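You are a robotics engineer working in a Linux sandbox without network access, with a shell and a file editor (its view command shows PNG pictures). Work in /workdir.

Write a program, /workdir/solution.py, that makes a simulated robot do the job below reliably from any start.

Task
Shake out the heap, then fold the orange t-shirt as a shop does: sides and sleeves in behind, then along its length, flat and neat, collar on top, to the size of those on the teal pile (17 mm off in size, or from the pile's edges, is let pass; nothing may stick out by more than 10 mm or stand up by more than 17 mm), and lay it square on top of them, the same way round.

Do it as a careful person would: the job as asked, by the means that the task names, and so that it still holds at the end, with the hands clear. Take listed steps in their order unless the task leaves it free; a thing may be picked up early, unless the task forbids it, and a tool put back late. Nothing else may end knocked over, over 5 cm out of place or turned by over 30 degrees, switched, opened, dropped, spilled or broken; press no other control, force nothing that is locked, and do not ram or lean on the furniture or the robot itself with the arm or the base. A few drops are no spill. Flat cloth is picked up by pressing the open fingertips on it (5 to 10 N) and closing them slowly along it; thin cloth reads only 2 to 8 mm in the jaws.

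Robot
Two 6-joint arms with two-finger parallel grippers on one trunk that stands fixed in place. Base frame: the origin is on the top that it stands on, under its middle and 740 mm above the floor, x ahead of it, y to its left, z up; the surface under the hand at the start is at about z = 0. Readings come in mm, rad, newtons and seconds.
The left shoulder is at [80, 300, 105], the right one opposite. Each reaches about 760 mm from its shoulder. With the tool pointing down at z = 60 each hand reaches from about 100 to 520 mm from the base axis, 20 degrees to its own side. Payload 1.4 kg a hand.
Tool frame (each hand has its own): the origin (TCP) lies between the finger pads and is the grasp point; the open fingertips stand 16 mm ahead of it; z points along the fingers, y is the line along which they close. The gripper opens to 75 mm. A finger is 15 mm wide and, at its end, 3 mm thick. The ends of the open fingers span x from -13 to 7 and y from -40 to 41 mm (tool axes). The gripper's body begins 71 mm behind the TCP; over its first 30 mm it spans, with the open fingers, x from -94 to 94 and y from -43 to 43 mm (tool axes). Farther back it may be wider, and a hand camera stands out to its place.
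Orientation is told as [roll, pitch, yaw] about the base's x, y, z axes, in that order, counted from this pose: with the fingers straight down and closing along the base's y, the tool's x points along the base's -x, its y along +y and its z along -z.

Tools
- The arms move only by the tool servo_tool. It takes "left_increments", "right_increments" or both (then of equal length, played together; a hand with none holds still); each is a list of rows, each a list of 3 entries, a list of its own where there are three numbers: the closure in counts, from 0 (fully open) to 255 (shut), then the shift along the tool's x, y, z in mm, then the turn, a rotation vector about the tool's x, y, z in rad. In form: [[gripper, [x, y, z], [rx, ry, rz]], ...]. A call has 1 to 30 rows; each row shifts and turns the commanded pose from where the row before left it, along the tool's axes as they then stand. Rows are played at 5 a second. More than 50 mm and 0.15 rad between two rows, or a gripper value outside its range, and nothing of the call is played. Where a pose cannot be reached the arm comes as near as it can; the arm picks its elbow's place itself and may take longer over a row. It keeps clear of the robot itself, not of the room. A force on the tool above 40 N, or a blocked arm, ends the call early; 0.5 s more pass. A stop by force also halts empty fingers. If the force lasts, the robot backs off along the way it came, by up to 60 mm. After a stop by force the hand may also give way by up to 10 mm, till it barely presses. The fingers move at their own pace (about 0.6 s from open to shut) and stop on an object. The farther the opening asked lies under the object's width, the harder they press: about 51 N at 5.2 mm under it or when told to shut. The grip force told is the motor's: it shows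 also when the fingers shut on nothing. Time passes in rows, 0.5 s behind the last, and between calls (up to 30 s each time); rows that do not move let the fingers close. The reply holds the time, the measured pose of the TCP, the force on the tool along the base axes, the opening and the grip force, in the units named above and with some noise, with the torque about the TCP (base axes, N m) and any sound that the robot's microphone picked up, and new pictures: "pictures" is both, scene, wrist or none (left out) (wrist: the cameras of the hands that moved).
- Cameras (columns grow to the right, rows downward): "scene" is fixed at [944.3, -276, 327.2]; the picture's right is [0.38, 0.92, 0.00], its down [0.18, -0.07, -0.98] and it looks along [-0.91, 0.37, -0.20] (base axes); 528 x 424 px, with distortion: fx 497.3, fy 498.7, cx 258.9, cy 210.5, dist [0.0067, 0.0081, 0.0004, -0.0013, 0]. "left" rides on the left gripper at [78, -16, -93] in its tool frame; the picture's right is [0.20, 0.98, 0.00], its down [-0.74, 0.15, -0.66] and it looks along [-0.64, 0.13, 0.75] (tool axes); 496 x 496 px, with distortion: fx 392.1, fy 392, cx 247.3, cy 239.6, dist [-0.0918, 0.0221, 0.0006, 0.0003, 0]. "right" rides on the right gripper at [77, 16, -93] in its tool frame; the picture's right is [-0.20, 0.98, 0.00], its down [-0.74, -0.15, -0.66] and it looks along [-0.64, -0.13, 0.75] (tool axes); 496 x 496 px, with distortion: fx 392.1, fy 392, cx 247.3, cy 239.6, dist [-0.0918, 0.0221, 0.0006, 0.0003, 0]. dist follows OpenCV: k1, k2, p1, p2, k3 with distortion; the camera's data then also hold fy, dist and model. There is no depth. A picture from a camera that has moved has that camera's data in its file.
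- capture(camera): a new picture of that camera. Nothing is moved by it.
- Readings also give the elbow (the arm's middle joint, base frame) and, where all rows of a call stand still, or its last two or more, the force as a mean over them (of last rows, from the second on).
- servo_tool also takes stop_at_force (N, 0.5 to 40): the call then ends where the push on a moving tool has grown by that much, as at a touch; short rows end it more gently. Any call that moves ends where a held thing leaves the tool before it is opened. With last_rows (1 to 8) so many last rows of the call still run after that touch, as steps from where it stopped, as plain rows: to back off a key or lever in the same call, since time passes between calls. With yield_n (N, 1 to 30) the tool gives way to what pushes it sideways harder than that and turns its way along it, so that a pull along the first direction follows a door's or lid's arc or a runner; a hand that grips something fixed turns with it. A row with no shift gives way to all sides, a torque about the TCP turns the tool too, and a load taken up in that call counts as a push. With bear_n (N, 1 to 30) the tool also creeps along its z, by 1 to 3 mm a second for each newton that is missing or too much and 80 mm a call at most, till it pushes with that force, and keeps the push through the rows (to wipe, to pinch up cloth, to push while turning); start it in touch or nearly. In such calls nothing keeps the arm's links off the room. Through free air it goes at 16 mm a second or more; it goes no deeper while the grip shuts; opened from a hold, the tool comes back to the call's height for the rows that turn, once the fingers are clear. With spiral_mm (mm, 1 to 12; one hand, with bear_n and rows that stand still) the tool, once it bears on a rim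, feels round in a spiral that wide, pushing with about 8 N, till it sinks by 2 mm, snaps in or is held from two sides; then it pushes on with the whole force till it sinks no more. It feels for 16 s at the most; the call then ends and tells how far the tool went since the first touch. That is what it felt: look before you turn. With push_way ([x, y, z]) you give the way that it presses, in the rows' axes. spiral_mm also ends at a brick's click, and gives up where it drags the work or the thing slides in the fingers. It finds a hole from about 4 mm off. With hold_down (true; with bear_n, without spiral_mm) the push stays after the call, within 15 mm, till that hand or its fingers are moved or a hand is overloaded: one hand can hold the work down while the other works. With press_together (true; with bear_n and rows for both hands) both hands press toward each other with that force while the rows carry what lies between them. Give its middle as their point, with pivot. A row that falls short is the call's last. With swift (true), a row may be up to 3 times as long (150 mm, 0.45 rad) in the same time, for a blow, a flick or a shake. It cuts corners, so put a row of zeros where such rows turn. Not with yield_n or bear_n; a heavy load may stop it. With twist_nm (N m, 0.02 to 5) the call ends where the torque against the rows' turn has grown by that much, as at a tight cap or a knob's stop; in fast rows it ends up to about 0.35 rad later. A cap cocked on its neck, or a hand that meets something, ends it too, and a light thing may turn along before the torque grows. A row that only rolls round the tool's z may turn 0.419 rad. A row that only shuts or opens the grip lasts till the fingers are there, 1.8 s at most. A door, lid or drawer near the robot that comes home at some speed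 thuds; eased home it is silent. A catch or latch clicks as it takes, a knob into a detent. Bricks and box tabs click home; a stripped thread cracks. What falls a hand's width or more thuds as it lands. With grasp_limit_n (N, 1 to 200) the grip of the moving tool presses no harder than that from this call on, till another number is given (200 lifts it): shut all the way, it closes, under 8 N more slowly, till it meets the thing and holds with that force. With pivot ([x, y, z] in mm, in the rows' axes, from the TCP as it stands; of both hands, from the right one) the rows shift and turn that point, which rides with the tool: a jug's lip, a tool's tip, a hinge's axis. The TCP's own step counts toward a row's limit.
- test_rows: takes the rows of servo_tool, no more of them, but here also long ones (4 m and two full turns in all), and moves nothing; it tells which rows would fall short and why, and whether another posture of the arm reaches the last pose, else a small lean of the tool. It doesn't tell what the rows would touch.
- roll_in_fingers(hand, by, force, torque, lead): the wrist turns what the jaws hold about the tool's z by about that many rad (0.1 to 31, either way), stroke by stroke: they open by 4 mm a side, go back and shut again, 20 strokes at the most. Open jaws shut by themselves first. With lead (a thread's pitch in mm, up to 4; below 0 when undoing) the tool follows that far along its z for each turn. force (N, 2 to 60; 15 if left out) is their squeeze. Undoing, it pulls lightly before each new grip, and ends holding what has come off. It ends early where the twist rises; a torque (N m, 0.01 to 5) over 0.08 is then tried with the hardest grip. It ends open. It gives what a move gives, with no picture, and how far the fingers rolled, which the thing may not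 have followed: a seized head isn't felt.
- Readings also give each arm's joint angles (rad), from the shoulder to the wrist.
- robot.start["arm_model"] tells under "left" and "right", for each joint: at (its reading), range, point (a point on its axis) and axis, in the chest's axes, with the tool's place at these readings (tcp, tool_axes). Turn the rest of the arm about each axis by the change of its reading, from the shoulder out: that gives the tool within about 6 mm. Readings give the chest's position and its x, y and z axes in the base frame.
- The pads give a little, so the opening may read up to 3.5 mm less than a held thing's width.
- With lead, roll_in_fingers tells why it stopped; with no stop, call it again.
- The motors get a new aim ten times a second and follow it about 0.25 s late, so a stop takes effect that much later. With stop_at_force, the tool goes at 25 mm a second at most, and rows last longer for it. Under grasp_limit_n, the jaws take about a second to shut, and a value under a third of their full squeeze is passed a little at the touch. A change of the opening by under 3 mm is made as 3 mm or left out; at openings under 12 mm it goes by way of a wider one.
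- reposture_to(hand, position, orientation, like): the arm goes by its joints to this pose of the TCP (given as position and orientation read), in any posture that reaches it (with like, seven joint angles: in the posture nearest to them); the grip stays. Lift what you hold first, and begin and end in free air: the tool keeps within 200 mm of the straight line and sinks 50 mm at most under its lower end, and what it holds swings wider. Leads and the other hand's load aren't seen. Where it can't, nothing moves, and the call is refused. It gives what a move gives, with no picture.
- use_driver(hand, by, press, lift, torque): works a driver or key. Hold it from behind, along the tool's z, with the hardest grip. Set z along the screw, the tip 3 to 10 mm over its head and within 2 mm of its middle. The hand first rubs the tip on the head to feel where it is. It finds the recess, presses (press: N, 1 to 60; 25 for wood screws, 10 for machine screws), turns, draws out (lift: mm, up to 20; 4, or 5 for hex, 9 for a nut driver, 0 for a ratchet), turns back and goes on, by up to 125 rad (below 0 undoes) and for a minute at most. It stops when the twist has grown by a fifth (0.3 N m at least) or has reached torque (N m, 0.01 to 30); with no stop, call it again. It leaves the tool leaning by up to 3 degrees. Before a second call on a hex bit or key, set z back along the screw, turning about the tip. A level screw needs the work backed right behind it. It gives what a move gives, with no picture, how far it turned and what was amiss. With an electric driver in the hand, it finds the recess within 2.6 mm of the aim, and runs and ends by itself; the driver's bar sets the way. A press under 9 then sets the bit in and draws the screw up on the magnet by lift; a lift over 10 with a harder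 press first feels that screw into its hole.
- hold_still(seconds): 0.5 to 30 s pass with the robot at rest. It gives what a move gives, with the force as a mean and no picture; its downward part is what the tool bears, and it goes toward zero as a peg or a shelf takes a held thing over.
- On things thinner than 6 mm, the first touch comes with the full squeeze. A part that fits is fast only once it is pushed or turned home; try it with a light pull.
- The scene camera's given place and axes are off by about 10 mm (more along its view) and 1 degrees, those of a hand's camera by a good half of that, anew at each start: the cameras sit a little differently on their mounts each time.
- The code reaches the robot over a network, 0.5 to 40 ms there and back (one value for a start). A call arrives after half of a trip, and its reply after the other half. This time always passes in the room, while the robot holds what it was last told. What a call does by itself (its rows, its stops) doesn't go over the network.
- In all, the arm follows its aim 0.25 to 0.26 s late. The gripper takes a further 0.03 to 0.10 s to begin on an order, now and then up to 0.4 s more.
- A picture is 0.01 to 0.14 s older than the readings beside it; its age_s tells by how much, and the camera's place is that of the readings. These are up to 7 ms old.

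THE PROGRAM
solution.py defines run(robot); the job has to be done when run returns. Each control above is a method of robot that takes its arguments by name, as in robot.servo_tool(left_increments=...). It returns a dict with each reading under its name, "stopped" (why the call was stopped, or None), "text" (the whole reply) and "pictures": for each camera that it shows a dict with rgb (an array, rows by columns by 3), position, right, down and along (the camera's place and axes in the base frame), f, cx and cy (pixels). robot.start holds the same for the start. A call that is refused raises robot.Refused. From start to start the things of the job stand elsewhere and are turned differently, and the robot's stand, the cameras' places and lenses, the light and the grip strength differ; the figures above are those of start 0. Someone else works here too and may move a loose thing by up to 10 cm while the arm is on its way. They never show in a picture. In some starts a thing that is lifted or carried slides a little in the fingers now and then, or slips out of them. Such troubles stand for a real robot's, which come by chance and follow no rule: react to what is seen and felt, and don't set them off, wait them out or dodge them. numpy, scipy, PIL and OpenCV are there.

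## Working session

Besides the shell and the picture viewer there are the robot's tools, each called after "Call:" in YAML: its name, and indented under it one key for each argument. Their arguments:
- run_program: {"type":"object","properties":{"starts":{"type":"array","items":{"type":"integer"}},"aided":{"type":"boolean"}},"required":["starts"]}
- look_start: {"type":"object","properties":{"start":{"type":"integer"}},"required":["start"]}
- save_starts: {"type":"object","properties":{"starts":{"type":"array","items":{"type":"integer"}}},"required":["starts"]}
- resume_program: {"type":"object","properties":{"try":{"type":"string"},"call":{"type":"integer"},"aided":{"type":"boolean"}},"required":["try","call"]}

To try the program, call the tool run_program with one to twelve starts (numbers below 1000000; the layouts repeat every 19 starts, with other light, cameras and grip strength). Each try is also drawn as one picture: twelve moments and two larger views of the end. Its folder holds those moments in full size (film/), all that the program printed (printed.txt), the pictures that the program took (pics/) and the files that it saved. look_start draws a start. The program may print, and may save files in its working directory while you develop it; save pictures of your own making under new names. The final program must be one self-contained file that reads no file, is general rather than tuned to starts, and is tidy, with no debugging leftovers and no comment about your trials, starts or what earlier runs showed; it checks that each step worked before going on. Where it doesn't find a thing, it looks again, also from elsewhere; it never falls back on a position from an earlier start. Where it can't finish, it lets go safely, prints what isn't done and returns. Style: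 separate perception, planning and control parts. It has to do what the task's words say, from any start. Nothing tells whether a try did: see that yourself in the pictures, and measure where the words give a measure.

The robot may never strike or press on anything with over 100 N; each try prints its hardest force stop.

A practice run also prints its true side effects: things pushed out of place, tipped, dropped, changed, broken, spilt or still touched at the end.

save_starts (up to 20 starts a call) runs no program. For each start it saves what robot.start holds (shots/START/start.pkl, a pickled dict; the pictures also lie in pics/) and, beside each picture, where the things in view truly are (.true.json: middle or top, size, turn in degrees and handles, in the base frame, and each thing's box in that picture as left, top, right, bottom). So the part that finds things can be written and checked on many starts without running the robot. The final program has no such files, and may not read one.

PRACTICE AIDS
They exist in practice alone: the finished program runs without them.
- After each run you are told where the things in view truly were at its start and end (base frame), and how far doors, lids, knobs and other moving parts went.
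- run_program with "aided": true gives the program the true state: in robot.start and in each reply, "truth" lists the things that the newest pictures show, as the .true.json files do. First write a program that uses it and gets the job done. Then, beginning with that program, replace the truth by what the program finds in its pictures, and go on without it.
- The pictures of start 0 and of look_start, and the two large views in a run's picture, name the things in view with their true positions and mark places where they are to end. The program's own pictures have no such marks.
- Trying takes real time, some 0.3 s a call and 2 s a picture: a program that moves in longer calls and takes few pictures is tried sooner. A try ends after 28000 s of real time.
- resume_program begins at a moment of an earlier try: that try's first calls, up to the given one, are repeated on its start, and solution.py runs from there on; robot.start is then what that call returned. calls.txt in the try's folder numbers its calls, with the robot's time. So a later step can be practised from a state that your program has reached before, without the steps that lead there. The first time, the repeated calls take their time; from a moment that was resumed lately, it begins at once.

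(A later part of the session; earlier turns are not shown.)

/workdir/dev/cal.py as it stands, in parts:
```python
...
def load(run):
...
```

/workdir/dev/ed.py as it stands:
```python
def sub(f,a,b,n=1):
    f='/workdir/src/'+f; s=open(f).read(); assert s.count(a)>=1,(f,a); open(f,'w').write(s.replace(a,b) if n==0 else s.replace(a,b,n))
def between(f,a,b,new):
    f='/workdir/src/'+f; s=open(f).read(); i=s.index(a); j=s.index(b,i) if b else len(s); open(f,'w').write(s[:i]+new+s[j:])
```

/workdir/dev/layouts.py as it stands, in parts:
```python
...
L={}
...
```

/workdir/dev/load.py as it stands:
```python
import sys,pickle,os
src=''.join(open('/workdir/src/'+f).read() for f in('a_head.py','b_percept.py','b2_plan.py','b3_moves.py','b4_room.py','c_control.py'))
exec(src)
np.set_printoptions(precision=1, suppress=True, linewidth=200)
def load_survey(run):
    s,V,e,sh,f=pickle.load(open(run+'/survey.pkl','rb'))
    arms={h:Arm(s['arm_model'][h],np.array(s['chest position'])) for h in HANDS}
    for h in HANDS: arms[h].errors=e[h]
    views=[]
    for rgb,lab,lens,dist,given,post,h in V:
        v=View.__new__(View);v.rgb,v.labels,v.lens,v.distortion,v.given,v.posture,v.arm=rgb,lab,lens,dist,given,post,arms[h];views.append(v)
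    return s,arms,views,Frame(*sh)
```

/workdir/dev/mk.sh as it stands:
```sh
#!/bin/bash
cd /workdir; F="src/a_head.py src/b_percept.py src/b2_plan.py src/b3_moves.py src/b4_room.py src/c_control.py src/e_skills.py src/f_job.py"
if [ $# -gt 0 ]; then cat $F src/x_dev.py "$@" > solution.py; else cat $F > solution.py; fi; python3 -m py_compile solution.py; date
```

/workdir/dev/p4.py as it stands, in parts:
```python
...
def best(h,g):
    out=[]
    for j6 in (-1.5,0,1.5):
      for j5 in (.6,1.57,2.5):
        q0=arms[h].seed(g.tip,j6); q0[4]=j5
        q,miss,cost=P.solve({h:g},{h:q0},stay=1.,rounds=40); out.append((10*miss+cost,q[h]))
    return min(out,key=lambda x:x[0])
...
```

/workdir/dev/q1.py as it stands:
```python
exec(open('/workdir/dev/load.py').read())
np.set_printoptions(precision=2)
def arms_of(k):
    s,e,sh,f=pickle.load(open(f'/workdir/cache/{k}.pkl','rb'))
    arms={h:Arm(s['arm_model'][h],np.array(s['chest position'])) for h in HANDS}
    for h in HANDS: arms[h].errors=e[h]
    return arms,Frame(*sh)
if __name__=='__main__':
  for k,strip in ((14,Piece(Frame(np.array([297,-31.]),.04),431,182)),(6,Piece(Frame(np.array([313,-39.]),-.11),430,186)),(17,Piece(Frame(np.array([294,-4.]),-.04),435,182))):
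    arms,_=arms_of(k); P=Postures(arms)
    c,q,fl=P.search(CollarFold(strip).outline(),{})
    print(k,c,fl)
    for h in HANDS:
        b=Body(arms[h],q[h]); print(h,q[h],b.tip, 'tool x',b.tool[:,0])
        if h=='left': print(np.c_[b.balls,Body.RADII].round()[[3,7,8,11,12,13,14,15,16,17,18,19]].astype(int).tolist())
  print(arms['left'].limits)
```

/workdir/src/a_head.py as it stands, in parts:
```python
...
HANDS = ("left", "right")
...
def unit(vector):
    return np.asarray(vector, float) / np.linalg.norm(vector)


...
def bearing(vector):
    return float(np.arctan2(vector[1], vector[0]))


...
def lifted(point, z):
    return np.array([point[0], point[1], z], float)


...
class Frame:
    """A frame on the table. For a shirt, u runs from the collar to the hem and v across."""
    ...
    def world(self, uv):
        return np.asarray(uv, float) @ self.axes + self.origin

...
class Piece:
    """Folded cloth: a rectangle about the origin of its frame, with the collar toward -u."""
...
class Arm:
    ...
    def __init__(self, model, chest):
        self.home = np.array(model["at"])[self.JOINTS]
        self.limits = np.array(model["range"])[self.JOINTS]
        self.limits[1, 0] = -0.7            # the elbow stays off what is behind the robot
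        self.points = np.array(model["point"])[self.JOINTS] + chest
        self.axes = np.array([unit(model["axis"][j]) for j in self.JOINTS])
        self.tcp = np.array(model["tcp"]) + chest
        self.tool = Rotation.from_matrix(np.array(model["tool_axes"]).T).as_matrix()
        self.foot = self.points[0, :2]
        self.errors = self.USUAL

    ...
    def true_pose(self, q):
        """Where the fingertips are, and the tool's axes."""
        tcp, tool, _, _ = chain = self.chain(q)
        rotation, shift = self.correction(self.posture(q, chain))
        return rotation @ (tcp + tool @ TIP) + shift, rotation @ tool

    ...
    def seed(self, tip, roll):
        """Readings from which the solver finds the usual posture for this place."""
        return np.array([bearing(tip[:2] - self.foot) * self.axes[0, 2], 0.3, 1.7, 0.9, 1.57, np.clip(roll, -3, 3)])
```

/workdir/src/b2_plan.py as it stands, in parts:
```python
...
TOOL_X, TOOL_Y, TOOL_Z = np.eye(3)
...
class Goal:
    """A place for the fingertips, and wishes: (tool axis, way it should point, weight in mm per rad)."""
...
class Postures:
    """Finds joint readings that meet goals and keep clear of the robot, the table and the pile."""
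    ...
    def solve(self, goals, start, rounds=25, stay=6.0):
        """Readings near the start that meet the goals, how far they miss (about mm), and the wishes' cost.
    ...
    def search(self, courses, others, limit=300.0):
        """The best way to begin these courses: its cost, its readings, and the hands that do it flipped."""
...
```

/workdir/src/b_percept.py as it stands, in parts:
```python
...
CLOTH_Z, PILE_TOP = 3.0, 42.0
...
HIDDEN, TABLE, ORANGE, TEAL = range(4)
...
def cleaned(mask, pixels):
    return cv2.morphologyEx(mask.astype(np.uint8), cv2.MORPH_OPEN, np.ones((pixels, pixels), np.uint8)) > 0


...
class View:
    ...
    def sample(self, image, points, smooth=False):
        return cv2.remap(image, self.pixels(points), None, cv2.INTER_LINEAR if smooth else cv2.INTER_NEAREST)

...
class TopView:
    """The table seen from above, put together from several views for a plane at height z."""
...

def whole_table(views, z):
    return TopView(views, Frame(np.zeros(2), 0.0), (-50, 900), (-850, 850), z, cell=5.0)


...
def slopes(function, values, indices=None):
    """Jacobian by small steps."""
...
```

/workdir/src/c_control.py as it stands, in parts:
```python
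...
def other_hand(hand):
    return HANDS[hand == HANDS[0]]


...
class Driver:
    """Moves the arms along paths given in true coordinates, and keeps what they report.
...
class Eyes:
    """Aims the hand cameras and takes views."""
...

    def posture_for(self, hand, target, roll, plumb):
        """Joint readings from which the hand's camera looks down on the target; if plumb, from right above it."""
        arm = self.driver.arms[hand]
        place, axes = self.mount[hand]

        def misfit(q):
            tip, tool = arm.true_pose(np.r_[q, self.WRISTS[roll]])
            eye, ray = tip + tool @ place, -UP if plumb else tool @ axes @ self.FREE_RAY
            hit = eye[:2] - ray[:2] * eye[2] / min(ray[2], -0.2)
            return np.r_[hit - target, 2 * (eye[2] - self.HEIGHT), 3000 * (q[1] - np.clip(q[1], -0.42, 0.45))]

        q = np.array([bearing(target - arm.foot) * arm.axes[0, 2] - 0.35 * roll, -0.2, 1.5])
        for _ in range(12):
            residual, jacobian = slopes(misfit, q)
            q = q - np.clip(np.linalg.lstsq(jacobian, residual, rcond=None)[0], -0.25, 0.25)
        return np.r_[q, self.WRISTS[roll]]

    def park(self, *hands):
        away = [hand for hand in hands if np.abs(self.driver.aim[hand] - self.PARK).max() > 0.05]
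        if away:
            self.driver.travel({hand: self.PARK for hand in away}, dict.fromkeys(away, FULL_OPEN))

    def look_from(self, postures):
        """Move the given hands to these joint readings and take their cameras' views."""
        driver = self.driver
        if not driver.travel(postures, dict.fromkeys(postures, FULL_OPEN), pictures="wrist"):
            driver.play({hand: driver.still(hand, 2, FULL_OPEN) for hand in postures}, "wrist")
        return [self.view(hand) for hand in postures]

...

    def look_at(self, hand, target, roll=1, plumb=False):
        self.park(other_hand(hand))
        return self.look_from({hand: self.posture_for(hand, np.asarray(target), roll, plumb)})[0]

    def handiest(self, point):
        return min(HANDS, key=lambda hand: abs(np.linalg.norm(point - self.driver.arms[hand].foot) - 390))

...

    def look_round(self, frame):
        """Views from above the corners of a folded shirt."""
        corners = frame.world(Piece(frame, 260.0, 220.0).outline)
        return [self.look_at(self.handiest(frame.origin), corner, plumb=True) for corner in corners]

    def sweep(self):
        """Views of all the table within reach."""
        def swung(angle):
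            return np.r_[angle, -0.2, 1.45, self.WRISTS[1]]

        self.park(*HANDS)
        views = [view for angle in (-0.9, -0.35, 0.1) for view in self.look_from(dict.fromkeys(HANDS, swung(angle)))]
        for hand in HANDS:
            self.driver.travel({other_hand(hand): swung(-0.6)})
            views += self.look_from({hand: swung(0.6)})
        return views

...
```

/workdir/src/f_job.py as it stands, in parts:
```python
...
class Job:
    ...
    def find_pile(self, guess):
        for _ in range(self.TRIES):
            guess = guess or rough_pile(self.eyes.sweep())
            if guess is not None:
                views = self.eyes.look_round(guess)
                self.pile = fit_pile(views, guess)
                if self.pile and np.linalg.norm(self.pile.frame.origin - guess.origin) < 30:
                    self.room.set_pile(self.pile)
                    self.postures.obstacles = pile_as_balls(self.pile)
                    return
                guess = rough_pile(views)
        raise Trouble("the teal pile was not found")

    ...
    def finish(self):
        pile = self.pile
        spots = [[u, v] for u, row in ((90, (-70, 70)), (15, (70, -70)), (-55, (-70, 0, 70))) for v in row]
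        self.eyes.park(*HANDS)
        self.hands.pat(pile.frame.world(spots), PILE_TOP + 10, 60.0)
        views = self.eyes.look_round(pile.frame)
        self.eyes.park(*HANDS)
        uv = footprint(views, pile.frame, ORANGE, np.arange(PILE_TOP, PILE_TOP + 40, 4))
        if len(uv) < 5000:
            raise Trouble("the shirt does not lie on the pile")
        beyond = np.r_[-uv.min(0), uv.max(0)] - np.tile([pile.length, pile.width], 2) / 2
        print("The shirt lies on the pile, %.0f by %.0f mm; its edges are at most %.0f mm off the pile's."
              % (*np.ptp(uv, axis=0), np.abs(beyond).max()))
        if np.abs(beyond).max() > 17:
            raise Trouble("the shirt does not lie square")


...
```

```bash
cd /workdir && cat > dev/q3.py <<'E'
exec(open('/workdir/dev/q1.py').read().split("if __name__")[0])
import re,glob
rows=[]
for d in sorted(glob.glob('/workdir/runs/0[23]*')):
    k=int(d.split('start')[1])
    if not os.path.exists(f'/workdir/cache/{k}.pkl') or not os.path.exists(d+'/log.txt') or d[-12:]<'': continue
    if int(d.split('/')[-1][:3])<27: continue
    arms,_=arms_of(k); P=Postures(arms)
    for l in open(d+'/log.txt'):
        m=re.search(r'\[(\d+)\] (\S+).* ([lr]) aim\[(.*?)\] off\[(.*?)\] z\[(.*?)\] F\[(.*?)\]',l)
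        if not m or 'FAIL' in l: continue
        h='left' if m[3]=='l' else 'right'; aim,off,z,F=(np.array(m[i].split(),float) for i in (4,5,6,7))
        if np.linalg.norm(aim[:2]-arms[h].foot)<520 or m[2].startswith('travel<look'): continue
        q,miss,c=P.solve({h:Goal(aim+off,[(TOOL_Z,unit(z),300)])},{h:arms[h].seed(aim,0.)},60,stay=.5)
        rows.append((q[h][2],np.linalg.norm(off),np.linalg.norm(F),d[14:],m[1],m[2][:24],h[0],off,int(np.linalg.norm(aim[:2]-arms[h].foot))))
rows.sort(key=lambda r:r[0])
for r in rows[:45]: print('%.2f off %.0f F %.0f'%r[:3],*r[3:])
a=np.array([r[:3] for r in rows])
for lo in np.arange(0.2,1.3,.1):
    s=a[(a[:,0]>=lo)&(a[:,0]<lo+.1)]
    if len(s): print('%.1f'%lo,len(s),np.percentile(s[:,1],[50,90,100]),np.percentile(s[:,2],[50,90,100]))
E
python3 dev/q3.py
```

```text
0.14 off 29 F 3 032_start14 11 travel<begin<slide l [-10.2   7.2 -26.1] 562
0.14 off 41 F 12 032_start14 43 travel<begin<slide l [-17.8  15.2 -33.4] 572
0.14 off 10 F 2 032_start6 133 move<glide<lay_on_pile r [-1.7 -2.7 -9.2] 742
0.14 off 24 F 1 032_start6 132 move<glide<lay_on_pile r [ 1.3 -2.8 24.3] 742
0.14 off 5 F 1 032_start19 134 move<glide<lay_on_pile r [ 1.4 -3.1  3.1] 762
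0.14 off 4 F 1 032_start19 135 move<glide<lay_on_pile r [ 2.6 -2.4 -1.9] 762
0.14 off 2 F 2 032_start19 136 move<glide<lay_on_pile r [ 1.   1.1 -0.4] 741
0.14 off 18 F 2 032_start16 11 move<descend<pinch r [ 6.4  1.8 17. ] 595
0.14 off 2 F 1 031_start16 29 move<descend<pinch r [1.1 1.9 0.2] 590
0.14 off 4 F 1 032_start16 12 move<pinch<take_sleeve_o r [-0.4  3.8 -1.5] 591
0.14 off 5 F 2 031_start17 92 move<glide<lay_on_pile r [-2.4 -0.5 -4.3] 720
0.16 off 55 F 8 032_start16 13 move<pinch<take_sleeve_o r [17.  -9.1 51.8] 574
0.16 off 62 F 9 031_start16 31 move<pinch<take_sleeve_o r [ 17.5 -11.3  58.7] 573
0.16 off 10 F 1 031_start16 30 move<pinch<take_sleeve_o r [3.3 1.3 9.3] 590
0.19 off 51 F 8 032_start16 14 move<pinch<take_sleeve_o r [ 24.6 -11.6  42.8] 554
0.20 off 51 F 7 031_start16 32 move<pinch<take_sleeve_o r [ 23.2 -12.3  43.4] 552
0.20 off 3 F 2 032_start14 15 follow<rise<slide l [ 1.4 -2.3  1.8] 544
0.23 off 64 F 25 032_start14 47 follow<rise<slide l [-28.4  25.8 -51.4] 572
0.24 off 24 F 30 032_start14 44 move<descend<slide l [-15.9  12.1 -13.8] 572
0.24 off 9 F 2 032_start19 90 move<fold_in_half<run l [ 0.3 -4.1  8.4] 528
0.24 off 7 F 4 032_start14 27 travel<begin<slide l [-2.6  4.9 -4. ] 563
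0.24 off 18 F 1 032_start16 20 travel<pat<press_side r [ 1.7 -1.2 17.8] 585
0.25 off 11 F 2 030_start5 77 move<glide r [-1.8 -1.6 10.4] 705
0.26 off 3 F 8 032_start14 12 move<descend<slide l [-2.7 -1.2 -0.4] 562
0.26 off 11 F 25 032_start14 13 move<slide<slide_to l [-9.9  2.2  3.4] 563
0.26 off 21 F 22 032_start14 29 move<slide<slide_to l [-16.7  11.9   0.5] 574
0.26 off 3 F 1 032_start14 177 move<glide<lay_on_pile r [ 0.4 -1.3  3.2] 626
0.26 off 4 F 2 031_start17 91 move<glide<lay_on_pile r [-2.3 -1.8  2.7] 719
0.27 off 22 F 10 032_start14 28 move<descend<slide l [-11.9   9.2 -16.1] 563
0.28 off 4 F 1 030_start5 78 move<last r [ 3.5 -1.   0.6] 681
0.28 off 7 F 1 032_start14 176 move<glide<lay_on_pile r [ 1.4 -2.8 -6.8] 626
0.28 off 11 F 1 031_start16 38 travel<pat<press_side r [ 1.3 -0.1 10.7] 578
0.31 off 4 F 5 031_start17 30 move<pinch<take_sleeve_o r [-1.3  1.4  3.9] 544
0.31 off 36 F 20 032_start14 31 follow<rise<slide l [ -9.9  10.3 -33.5] 552
0.31 off 45 F 9 031_start17 31 move<pinch<take_sleeve_o r [-6.2 18.2 40.3] 527
0.33 off 5 F 2 032_start6 52 travel<pat<press_side l [-3.2  3.  -1.4] 523
0.34 off 4 F 3 028_start13 29 travel<pat2 l [0.2 0.9 3.8] 557
0.35 off 13 F 2 029_start4 73 move<glide r [ -0.    0.1 -12.5] 730
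0.38 off 3 F 2 031_start17 29 move<descend<pinch r [ 1.5 -1.  -1.8] 544
0.41 off 14 F 1 027_start12 29 travel<pat2 l [11.4 -6.1  6.1] 521
0.48 off 5 F 1 031_start17 13 move<descend<pinch l [ 0.5 -0.7  4.8] 547
0.48 off 13 F 2 032_start6 135 move<slip_out<lay_on_pil r [ -1.7  -1.3 -12.4] 683
0.49 off 3 F 3 031_start17 14 move<pinch<take_sleeve_o l [-0.2  0.1  2.8] 547
0.49 off 8 F 2 031_start6 103 move<glide<lay_on_pile r [-0.3 -2.5  7.7] 744
0.50 off 3 F 2 032_start19 68 travel<pat<press_side l [-1.2 -0.5  3.2] 526
0.2 16 [10.01 23.16 64.14] [ 2.36 25.34 29.83]
0.3 7 [ 4.6  39.71 44.65] [ 2.62 13.37 20.13]
0.4 7 [ 8.1  24.83 40.62] [2.15 4.69 6.81]
0.5 8 [10.7  26.99 34.83] [3.23 6.14 9.06]
0.6 2 [11.42 12.13 12.31] [3.61 5.24 5.65]
0.7 3 [ 3.25 12.79 15.18] [2.66 4.38 4.81]
0.8 2 [5.84 6.24 6.34] [1.67 1.84 1.89]
0.9 6 [ 7.37  9.82 11.82] [2.68 4.88 5.5 ]
1.0 11 [ 7.7  17.86 31.55] [2.16 2.42 2.43]
1.1 10 [11.49 15.3  15.37] [1.68 2.75 5.05]
1.2 8 [ 9.05 12.31 12.4 ] [1.39 3.1  3.88]
```

```bash
cd /workdir && cat > dev/h1.py <<'E'
exec(open('/workdir/dev/load.py').read())
import re,time
class V2(View):
    def __init__(s,t): s.rgb,s.labels,s.lens,s.distortion,s.given=t; s.arm=None
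def views_of(run,name='final'): return [V2(t) for t in pickle.load(open(f'/workdir/runs/{run}/{name}.pkl','rb'))]
def pile_of(run):
    s=pickle.load(open(f'/workdir/runs/{run}/state7.pkl','rb'))['pile']; return Piece(Frame(s[0],s[1]),s[2],s[3])
if __name__=='__main__':
    ims=[]
    for run in sys.argv[1:]:
        ims.append(np.hstack([v.rgb for v in views_of(run)]))
    cv2.imwrite('/workdir/tmp.png',np.vstack(ims)[...,::-1])
E
python3 dev/h1.py 032_start19 032_start14 032_start16
```

```text
(no output)
```

View /workdir/tmp.png

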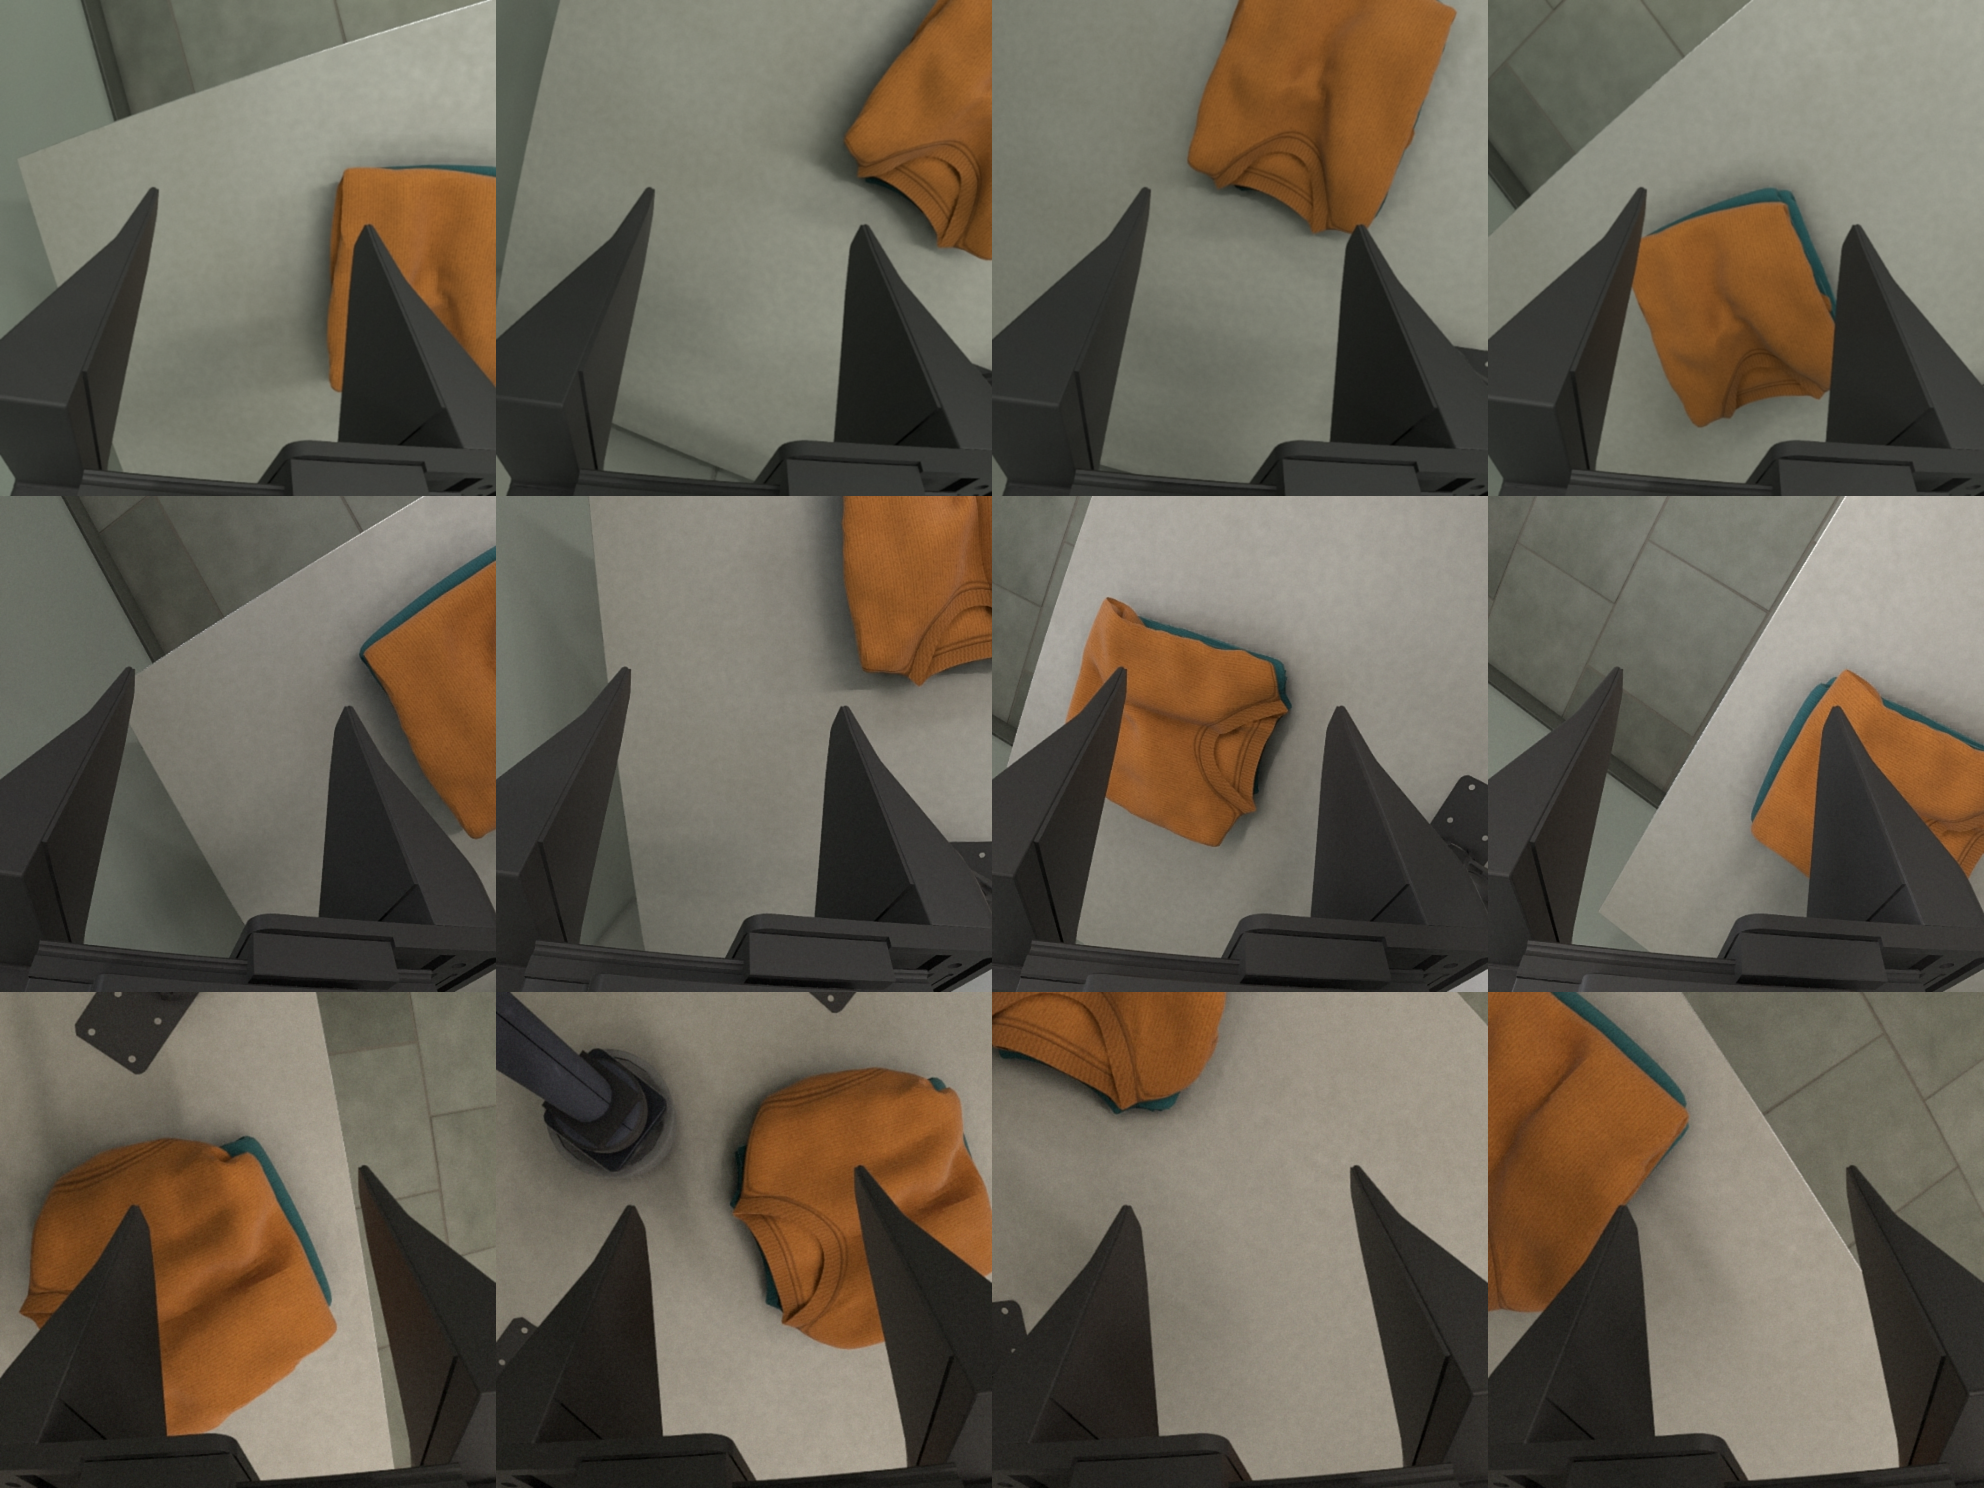

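```bash
cd /workdir && cat > dev/h2.py <<'E'
exec(open('/workdir/dev/h1.py').read().split("if __name__")[0])
def height_map(views,frame,zs,cell=1.0,win=9):
    uv=np.stack(np.meshgrid(np.arange(-130,130,cell),np.arange(-115,115,cell),indexing='ij'),-1)
    det=[]
    for v in views:
        g=np.log(v.rgb[...,:2].sum(2,dtype=np.float32)+10); m=np.float32(v.labels==ORANGE)
        bl=lambda s:cv2.GaussianBlur(g*m,(0,0),s)/(cv2.GaussianBlur(m,(0,0),s)+1e-6)
        det.append(bl(0.9)-bl(5))
    sc=[]
    for z in zs:
        pts=np.dstack([frame.world(uv),np.full(uv.shape[:2],z)])
        S=[v.sample(d,pts,True) for v,d in zip(views,det)]; M=[np.float32(v.sample(v.labels,pts)==ORANGE) for v in views]
        num=0;den=0.15
        B=lambda x:cv2.GaussianBlur(x,(0,0),win)
        for i,j in itertools.combinations(range(len(views)),2):
            m=M[i]*M[j]; w=B(m)
            num=num+w*B(m*S[i]*S[j])/np.sqrt(B(m*S[i]**2)*B(m*S[j]**2)+1e-12); den=den+w
        sc.append(num/den)
    sc=np.array(sc); return zs[sc.argmax(0)],sc.max(0)
if __name__=='__main__':
    out=[]
    for run in sys.argv[1:]:
        vs=views_of(run); p=pile_of(run); t=time.time()
        h,c=height_map(vs,p.frame,np.arange(40,96,1.5))
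        col=cv2.applyColorMap(np.uint8(np.clip((h-45)/45,0,1)*255),cv2.COLORMAP_TURBO); col[c<.3]=0
        top=TopView(vs,p.frame,(-130,130),(-115,115),66,1.0).rgb[...,::-1]
        good=h[c>.45]; print(run,np.percentile(good,[5,50,95,99.5]),len(good),time.time()-t)
        out.append(np.vstack([top,col]))
    im=np.hstack(out); bar=cv2.applyColorMap(np.uint8(np.tile(np.linspace(255,0,im.shape[0])[:,None],(1,15))),cv2.COLORMAP_TURBO)
    for z in range(50,90,5): bar[int((90-z)/45*im.shape[0])]=0 if z%10==0 else 255
    cv2.imwrite('/workdir/tmp.png',cv2.resize(np.hstack([im,bar]),None,fx=1.4,fy=1.4))
E
python3 dev/h2.py 032_start19 032_start14 032_start16 032_start6 031_start17 031_start6
```

```text
032_start19 [50.5 68.5 77.5 79. ] 37550 1.9295175075531006
032_start14 [52.  62.5 76.  95.5] 20535 1.7821171283721924
032_start16 [46.  65.5 80.5 86.5] 13412 1.7416291236877441
032_start6 [46.  62.5 74.5 76. ] 24877 1.7848939895629883
031_start17 [49.  64.  74.5 88. ] 36723 1.73089599609375
031_start6 [56.5 70.  80.5 82. ] 22368 1.6753935813903809
```

View /workdir/tmp.png

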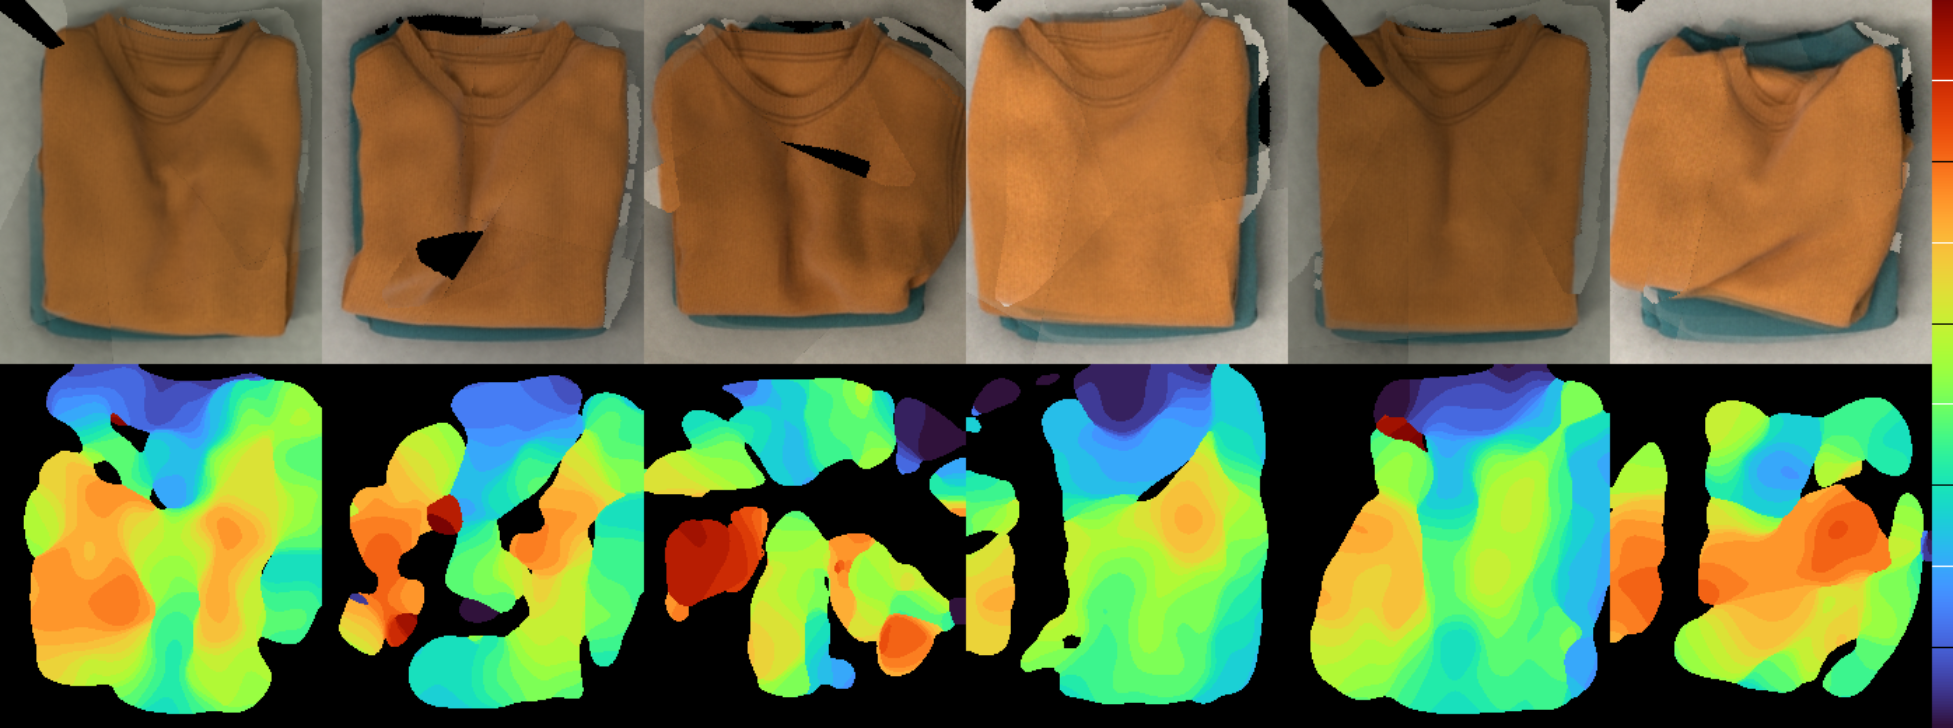

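```bash
cd /workdir && cat > /tmp/ed1.py <<'E'
exec(open('/workdir/dev/ed.py').read())
sub('a_head.py',"""        self.limits[1, 0] = -0.7            # the elbow stays off what is behind the robot
""","""        self.limits[1, 0] = -0.7            # the elbow stays off what is behind the robot
        self.limits[2, 0] = 0.45            # a straight arm follows its aim badly
""")
sub('b_percept.py','def whole_table(views, z):','''def height_map(views, frame, heights, reach=(125, 105), cell=1.5):
    """Points on the orange cloth's top, as (u, v, z): at each, the height at which the views' grain agrees best."""
    def blurred(image, pixels):
        return cv2.GaussianBlur(image, (0, 0), pixels)

    uv = np.stack(np.meshgrid(*(np.arange(-half, half, cell) for half in reach), indexing="ij"), -1)
    masks, grains, scores = [np.float32(view.labels == ORANGE) for view in views], [], []
    for view, mask in zip(views, masks):
        shade = np.log(view.rgb[..., :2].sum(2, dtype=np.float32) + 10) * mask
        fine, coarse = (blurred(shade, pixels) / (blurred(mask, pixels) + 1e-6) for pixels in (0.9, 5))
        grains.append(fine - coarse)
    for z in heights:
        points = np.dstack([frame.world(uv), np.full(uv.shape[:2], z)])
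        samples = [(view.sample(grain, points, smooth=True), view.sample(mask, points))
                   for view, grain, mask in zip(views, grains, masks)]
        score, weight = 0.0, 0.3
        for (first, in_first), (second, in_second) in itertools.combinations(samples, 2):
            both, joint, one, two = (blurred(in_first * in_second * image, 7 / cell)
                                     for image in (1, first * second, first * first, second * second))
            score, weight = score + both * joint / np.sqrt(one * two + 1e-12), weight + both
        scores.append(score / weight)
    sure = cleaned(np.max(scores, 0) > 0.35, 5)
    return np.dstack([uv, cv2.medianBlur(np.float32(heights[np.argmax(scores, 0)]), 5)])[sure]


def peaks(points, lowest, apart):
    """The highest of the points, each so far from those before it, down to this height."""
    found = []
    while len(points) and points[:, 2].max() > lowest:
        found.append(points[points[:, 2].argmax()])
        points = points[np.linalg.norm(points[:, :2] - found[-1][:2], axis=1) > apart]
    return np.reshape(found, (-1, 3))


def whole_table(views, z):''')
between('c_control.py','    def posture_for(','    def park(','''    def posture_for(self, hand, target, roll):
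        """Joint readings from which the hand's camera looks down on the target."""
        arm = self.driver.arms[hand]
        place, axes = self.mount[hand]

        def misfit(q):
            tip, tool = arm.true_pose(np.r_[q, self.WRISTS[roll]])
            eye, ray = tip + tool @ place, tool @ axes @ self.FREE_RAY
            hit = eye[:2] - ray[:2] * eye[2] / min(ray[2], -0.2)
            return np.r_[hit - target, 2 * (eye[2] - self.HEIGHT), 3000 * (q[1] - np.clip(q[1], -0.42, 0.45))]

        q = np.array([bearing(target - arm.foot) * arm.axes[0, 2] - 0.35 * roll, -0.2, 1.5])
        for _ in range(12):
            residual, jacobian = slopes(misfit, q)
            q = q - np.clip(np.linalg.lstsq(jacobian, residual, rcond=None)[0], -0.25, 0.25)
        return np.r_[q, self.WRISTS[roll]]

    def posture_at(self, hand, eye, target):
        """Joint readings that put the hand's camera at this place, looking at the target."""
        driver, (place, axes), options = self.driver, self.mount[hand], []
        for roll in self.WRISTS:
            q = {hand: self.posture_for(hand, eye[:2], roll), other_hand(hand): self.PARK}
            for _ in range(5):
                goal = Goal(eye - driver.arms[hand].true_pose(q[hand])[1] @ place,
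                            [(axes @ unit(self.FREE_RAY), unit(target - eye), 300)], firm=(1, 1, 1))
                q, miss, cost = driver.postures.solve({hand: goal}, q, stay=15.0)
            options.append((3 * miss + cost + 3 * abs(q[hand][5] - driver.aim[hand][5]), q[hand]))
        return min(options, key=lambda option: option[0])[1]

''')
sub('c_control.py',"def look_at(self, hand, target, roll=1, plumb=False):","def look_at(self, hand, target, roll=1):")
sub('c_control.py',"np.asarray(target), roll, plumb)})[0]","np.asarray(target), roll)})[0]")
between('c_control.py','    def look_round(','    def sweep(','''    def look_round(self, frame, z):
        """Views of a folded shirt at this height from above its corners."""
        hand, middle = self.handiest(frame.origin), lifted(frame.origin, z)
        self.park(other_hand(hand))
        return [self.look_from({hand: self.posture_at(hand, lifted(corner, self.HEIGHT), middle)})[0]
                for corner in frame.world(Piece(frame, 240.0, 200.0).outline)]

''')
sub('f_job.py',"self.eyes.look_round(guess)","self.eyes.look_round(guess, PILE_TOP)")
sub('f_job.py',"self.eyes.look_round(pile.frame)","self.eyes.look_round(pile.frame, PILE_TOP)")
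E
python3 /tmp/ed1.py; cat > dev/q4.py <<'E'
exec(open('/workdir/dev/q1.py').read().split("if __name__")[0]); exec(open('/workdir/dev/layouts.py').read().split("if __name__")[0])
class R: pass
for k in (19,14,16,12,3,13):
    r=R(); r.start,e,sh,f=pickle.load(open(f'/workdir/cache/{k}.pkl','rb')); d=Driver(r); E=Eyes(d)
    for h in HANDS: d.arms[h].errors=e[h]
    p=L[k%19][1]; fr=Frame(np.array(p['centre'][:2],float),np.radians(p['yaw']-90)); h=E.handiest(fr.origin); mid=lifted(fr.origin,42)
    print(k,h)
    for c in fr.world(Piece(fr,240.,200.).outline):
        q=E.posture_at(h,lifted(c,410),mid); d.aim[h]=q; tip,tool=d.arms[h].true_pose(q); eye=tip+tool@E.mount[h][0]; loc=(mid-eye)@(tool@E.mount[h][1])
        print('  ',q,(eye-lifted(c,410)).round(),(loc[:2]/loc[2]*392+[247,240]).round(),tip.round())
E
python3 dev/q4.py
```

```text
19 left
   [-0.78  0.34  1.18  1.44  1.2   1.96] [-25. -14. -74.] [327. 241.] [418. 518. 205.]
   [-1.33 -0.04  1.62  1.44  0.79  1.96] [ 13.  -2. -29.] [280. 184.] [275. 550. 252.]
   [-1.42 -0.6   1.96  1.44  0.76  1.56] [15. 10. -5.] [259. 155.] [237. 430. 275.]
   [-0.43 -0.01  1.36  1.44  1.53  1.96] [ -6.  13. -38.] [287. 193.] [392. 406. 253.]
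14 left
   [-0.54  0.26  1.3   1.44  0.91  1.96] [ -8. -14. -54.] [308. 217.] [458. 362. 225.]
   [ 0.41 -0.6   1.76  1.44  1.96 -1.91] [ 6.  0. -2.] [242. 146.] [293. 324. 286.]
   [ 0.05 -0.47  1.6   1.43  1.45  1.96] [ 0. -0.  0.] [247. 142.] [304. 227. 289.]
   [-0.1   0.29  1.14  1.44  1.31  1.96] [-21.  11. -66.] [322. 228.] [476. 255. 217.]
16 right
   [1.05 0.52 0.89 1.44 1.33 1.97] [ -5. -51. -77.] [172. 237.] [218. 154. 205.]
   [ 1.13 -0.23  1.51  1.33  1.43  1.96] [-0. -0. -0.] [247. 142.] [130.  21. 289.]
   [ 0.4  -0.25  1.78  1.29  0.73  1.91] [ 0. -0. -0.] [247. 142.] [236. -46. 280.]
   [0.7  0.54 1.   1.44 0.88 1.96] [-35. -25. -67.] [179. 221.] [303. 103. 211.]
12 left
   [-0.78  0.56  0.87  1.44  1.22  1.96] [-44. -24. -77.] [326. 235.] [472. 554. 201.]
   [-1.24  0.24  1.29  1.44  0.79  1.96] [  5.  -8. -25.] [274. 175.] [338. 596. 256.]
   [-1.28 -0.46  1.88  1.22  0.82  1.78] [-0.  0. -0.] [247. 142.] [284. 472. 279.]
   [-0.48  0.19  1.09  1.44  1.56  1.96] [-11.   8. -32.] [280. 180.] [444. 446. 259.]
3 right
   [0.88 0.55 0.93 1.44 1.26 1.97] [-19. -56. -85.] [172. 253.] [272. 134. 195.]
   [ 1.08 -0.09  1.38  1.44  1.52  1.96] [ 2. -1. -6.] [242. 150.] [156.  37. 285.]
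   [ 0.34 -0.32  1.84  1.26  0.79  1.91] [ 0. -0. -0.] [247. 142.] [234. -65. 280.]
   [0.54 0.51 1.09 1.44 0.83 1.96] [-36. -15. -65.] [186. 220.] [340.  59. 215.]
13 left
   [-0.68  0.12  1.46  1.44  1.2   1.96] [ -7.  -6. -74.] [334. 246.] [391. 440. 205.]
   [-1.34 -0.38  1.95  1.44  0.84  1.96] [ 34.   9. -40.] [299. 212.] [252. 477. 240.]
   [-1.04 -0.6   1.95  1.44  0.93  1.31] [ 72.  19. -27.] [314. 189.] [259. 366. 259.]
   [-0.23 -0.13  1.54  1.44  1.54  1.96] [  2.  18. -55.] [310. 220.] [370. 328. 234.]
```

```bash
cd /workdir && sed -i 's/unit(target - eye), 300)\], firm=(1, 1, 1))/unit(target - eye), 300)], firm=(0.5, 0.5, 0.8))/' src/c_control.py && python3 - <<'E'
exec(open('/workdir/dev/ed.py').read())
sub('c_control.py',"""                goal = Goal(eye - driver.arms[hand].true_pose(q[hand])[1] @ place,
                            [(axes @ unit(self.FREE_RAY), unit(target - eye), 300)], firm=(0.5, 0.5, 0.8))
""","""                tip, tool = driver.arms[hand].true_pose(q[hand])
                goal = Goal(eye - tool @ place, [(axes @ unit(self.FREE_RAY), unit(target - tip - tool @ place), 300)],
                            firm=(0.5, 0.5, 0.8))
""")
E
python3 dev/q4.py
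```

```text
19 left
   [-0.81  0.19  1.38  1.44  1.24  1.96] [-59. -30. -87.] [287. 187.] [375. 498. 193.]
   [-1.27 -0.01  1.6   1.44  0.89  1.96] [ 33.  -5. -45.] [292. 162.] [281. 548. 234.]
   [-1.34 -0.6   1.92  1.44  0.86  1.69] [27. 15. -3.] [256. 137.] [238. 432. 274.]
   [-0.49 -0.03  1.42  1.44  1.48  1.96] [-13.  29. -48.] [267. 186.] [380. 412. 240.]
14 left
   [-0.54  0.19  1.38  1.44  0.99  1.96] [-22. -26. -64.] [305. 182.] [437. 359. 215.]
   [ 0.35 -0.6   1.76  1.44  1.92 -1.96] [ 8.  5. -4.] [252. 148.] [292. 329. 283.]
   [ 0.06 -0.47  1.61  1.44  1.44  1.95] [-3. -3. -2.] [238. 147.] [301. 222. 286.]
   [-0.14  0.2   1.27  1.44  1.33  1.96] [-42.  25. -75.] [298. 193.] [448. 269. 208.]
16 right
   [1.02 0.4  1.03 1.44 1.33 1.96] [ -6. -81. -66.] [195. 197.] [216. 122. 216.]
   [ 1.12 -0.21  1.48  1.37  1.41  1.88] [-4. -4. -2.] [251. 141.] [127.  18. 288.]
   [ 0.4  -0.27  1.79  1.28  0.76  1.93] [-3. -0.  0.] [242. 134.] [235. -49. 279.]
   [0.7  0.44 1.1  1.44 0.94 1.96] [-53. -40. -60.] [192. 190.] [291.  83. 218.]
12 left
   [-0.8   0.42  1.02  1.44  1.24  1.96] [-71. -39. -66.] [296. 196.] [442. 540. 212.]
   [-1.23  0.21  1.31  1.44  0.85  1.96] [  9. -18. -28.] [278. 156.] [335. 589. 251.]
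   [-1.27 -0.45  1.86  1.23  0.85  1.79] [2. 0. 0.] [247. 136.] [284. 472. 279.]
   [-0.51  0.16  1.14  1.44  1.52  1.96] [-21.  12. -33.] [263. 175.] [433. 445. 256.]
3 right
   [0.85 0.42 1.07 1.44 1.29 1.96] [-26. -86. -75.] [191. 204.] [266. 100. 205.]
   [ 1.08 -0.09  1.39  1.44  1.49  1.96] [-0. -2. -7.] [255. 158.] [150.  37. 282.]
   [ 0.34 -0.32  1.84  1.28  0.81  1.9 ] [-2.  0. -0.] [244. 135.] [234. -67. 280.]
   [0.54 0.42 1.18 1.44 0.9  1.96] [-55. -23. -59.] [195. 192.] [327.  44. 219.]
13 left
   [-0.71 -0.02  1.65  1.44  1.28  1.96] [-42. -21. -94.] [311. 190.] [346. 428. 187.]
   [-1.22 -0.22  1.91  1.44  0.96  1.96] [ 73.  23. -79.] [306. 181.] [268. 480. 203.]
   [-0.72 -0.6   1.86  1.44  1.35  1.96] [125.  37. -28.] [300. 138.] [267. 378. 252.]
   [-0.33 -0.09  1.61  1.44  1.52  1.96] [ 11.  50. -91.] [293. 202.] [361. 351. 198.]
```

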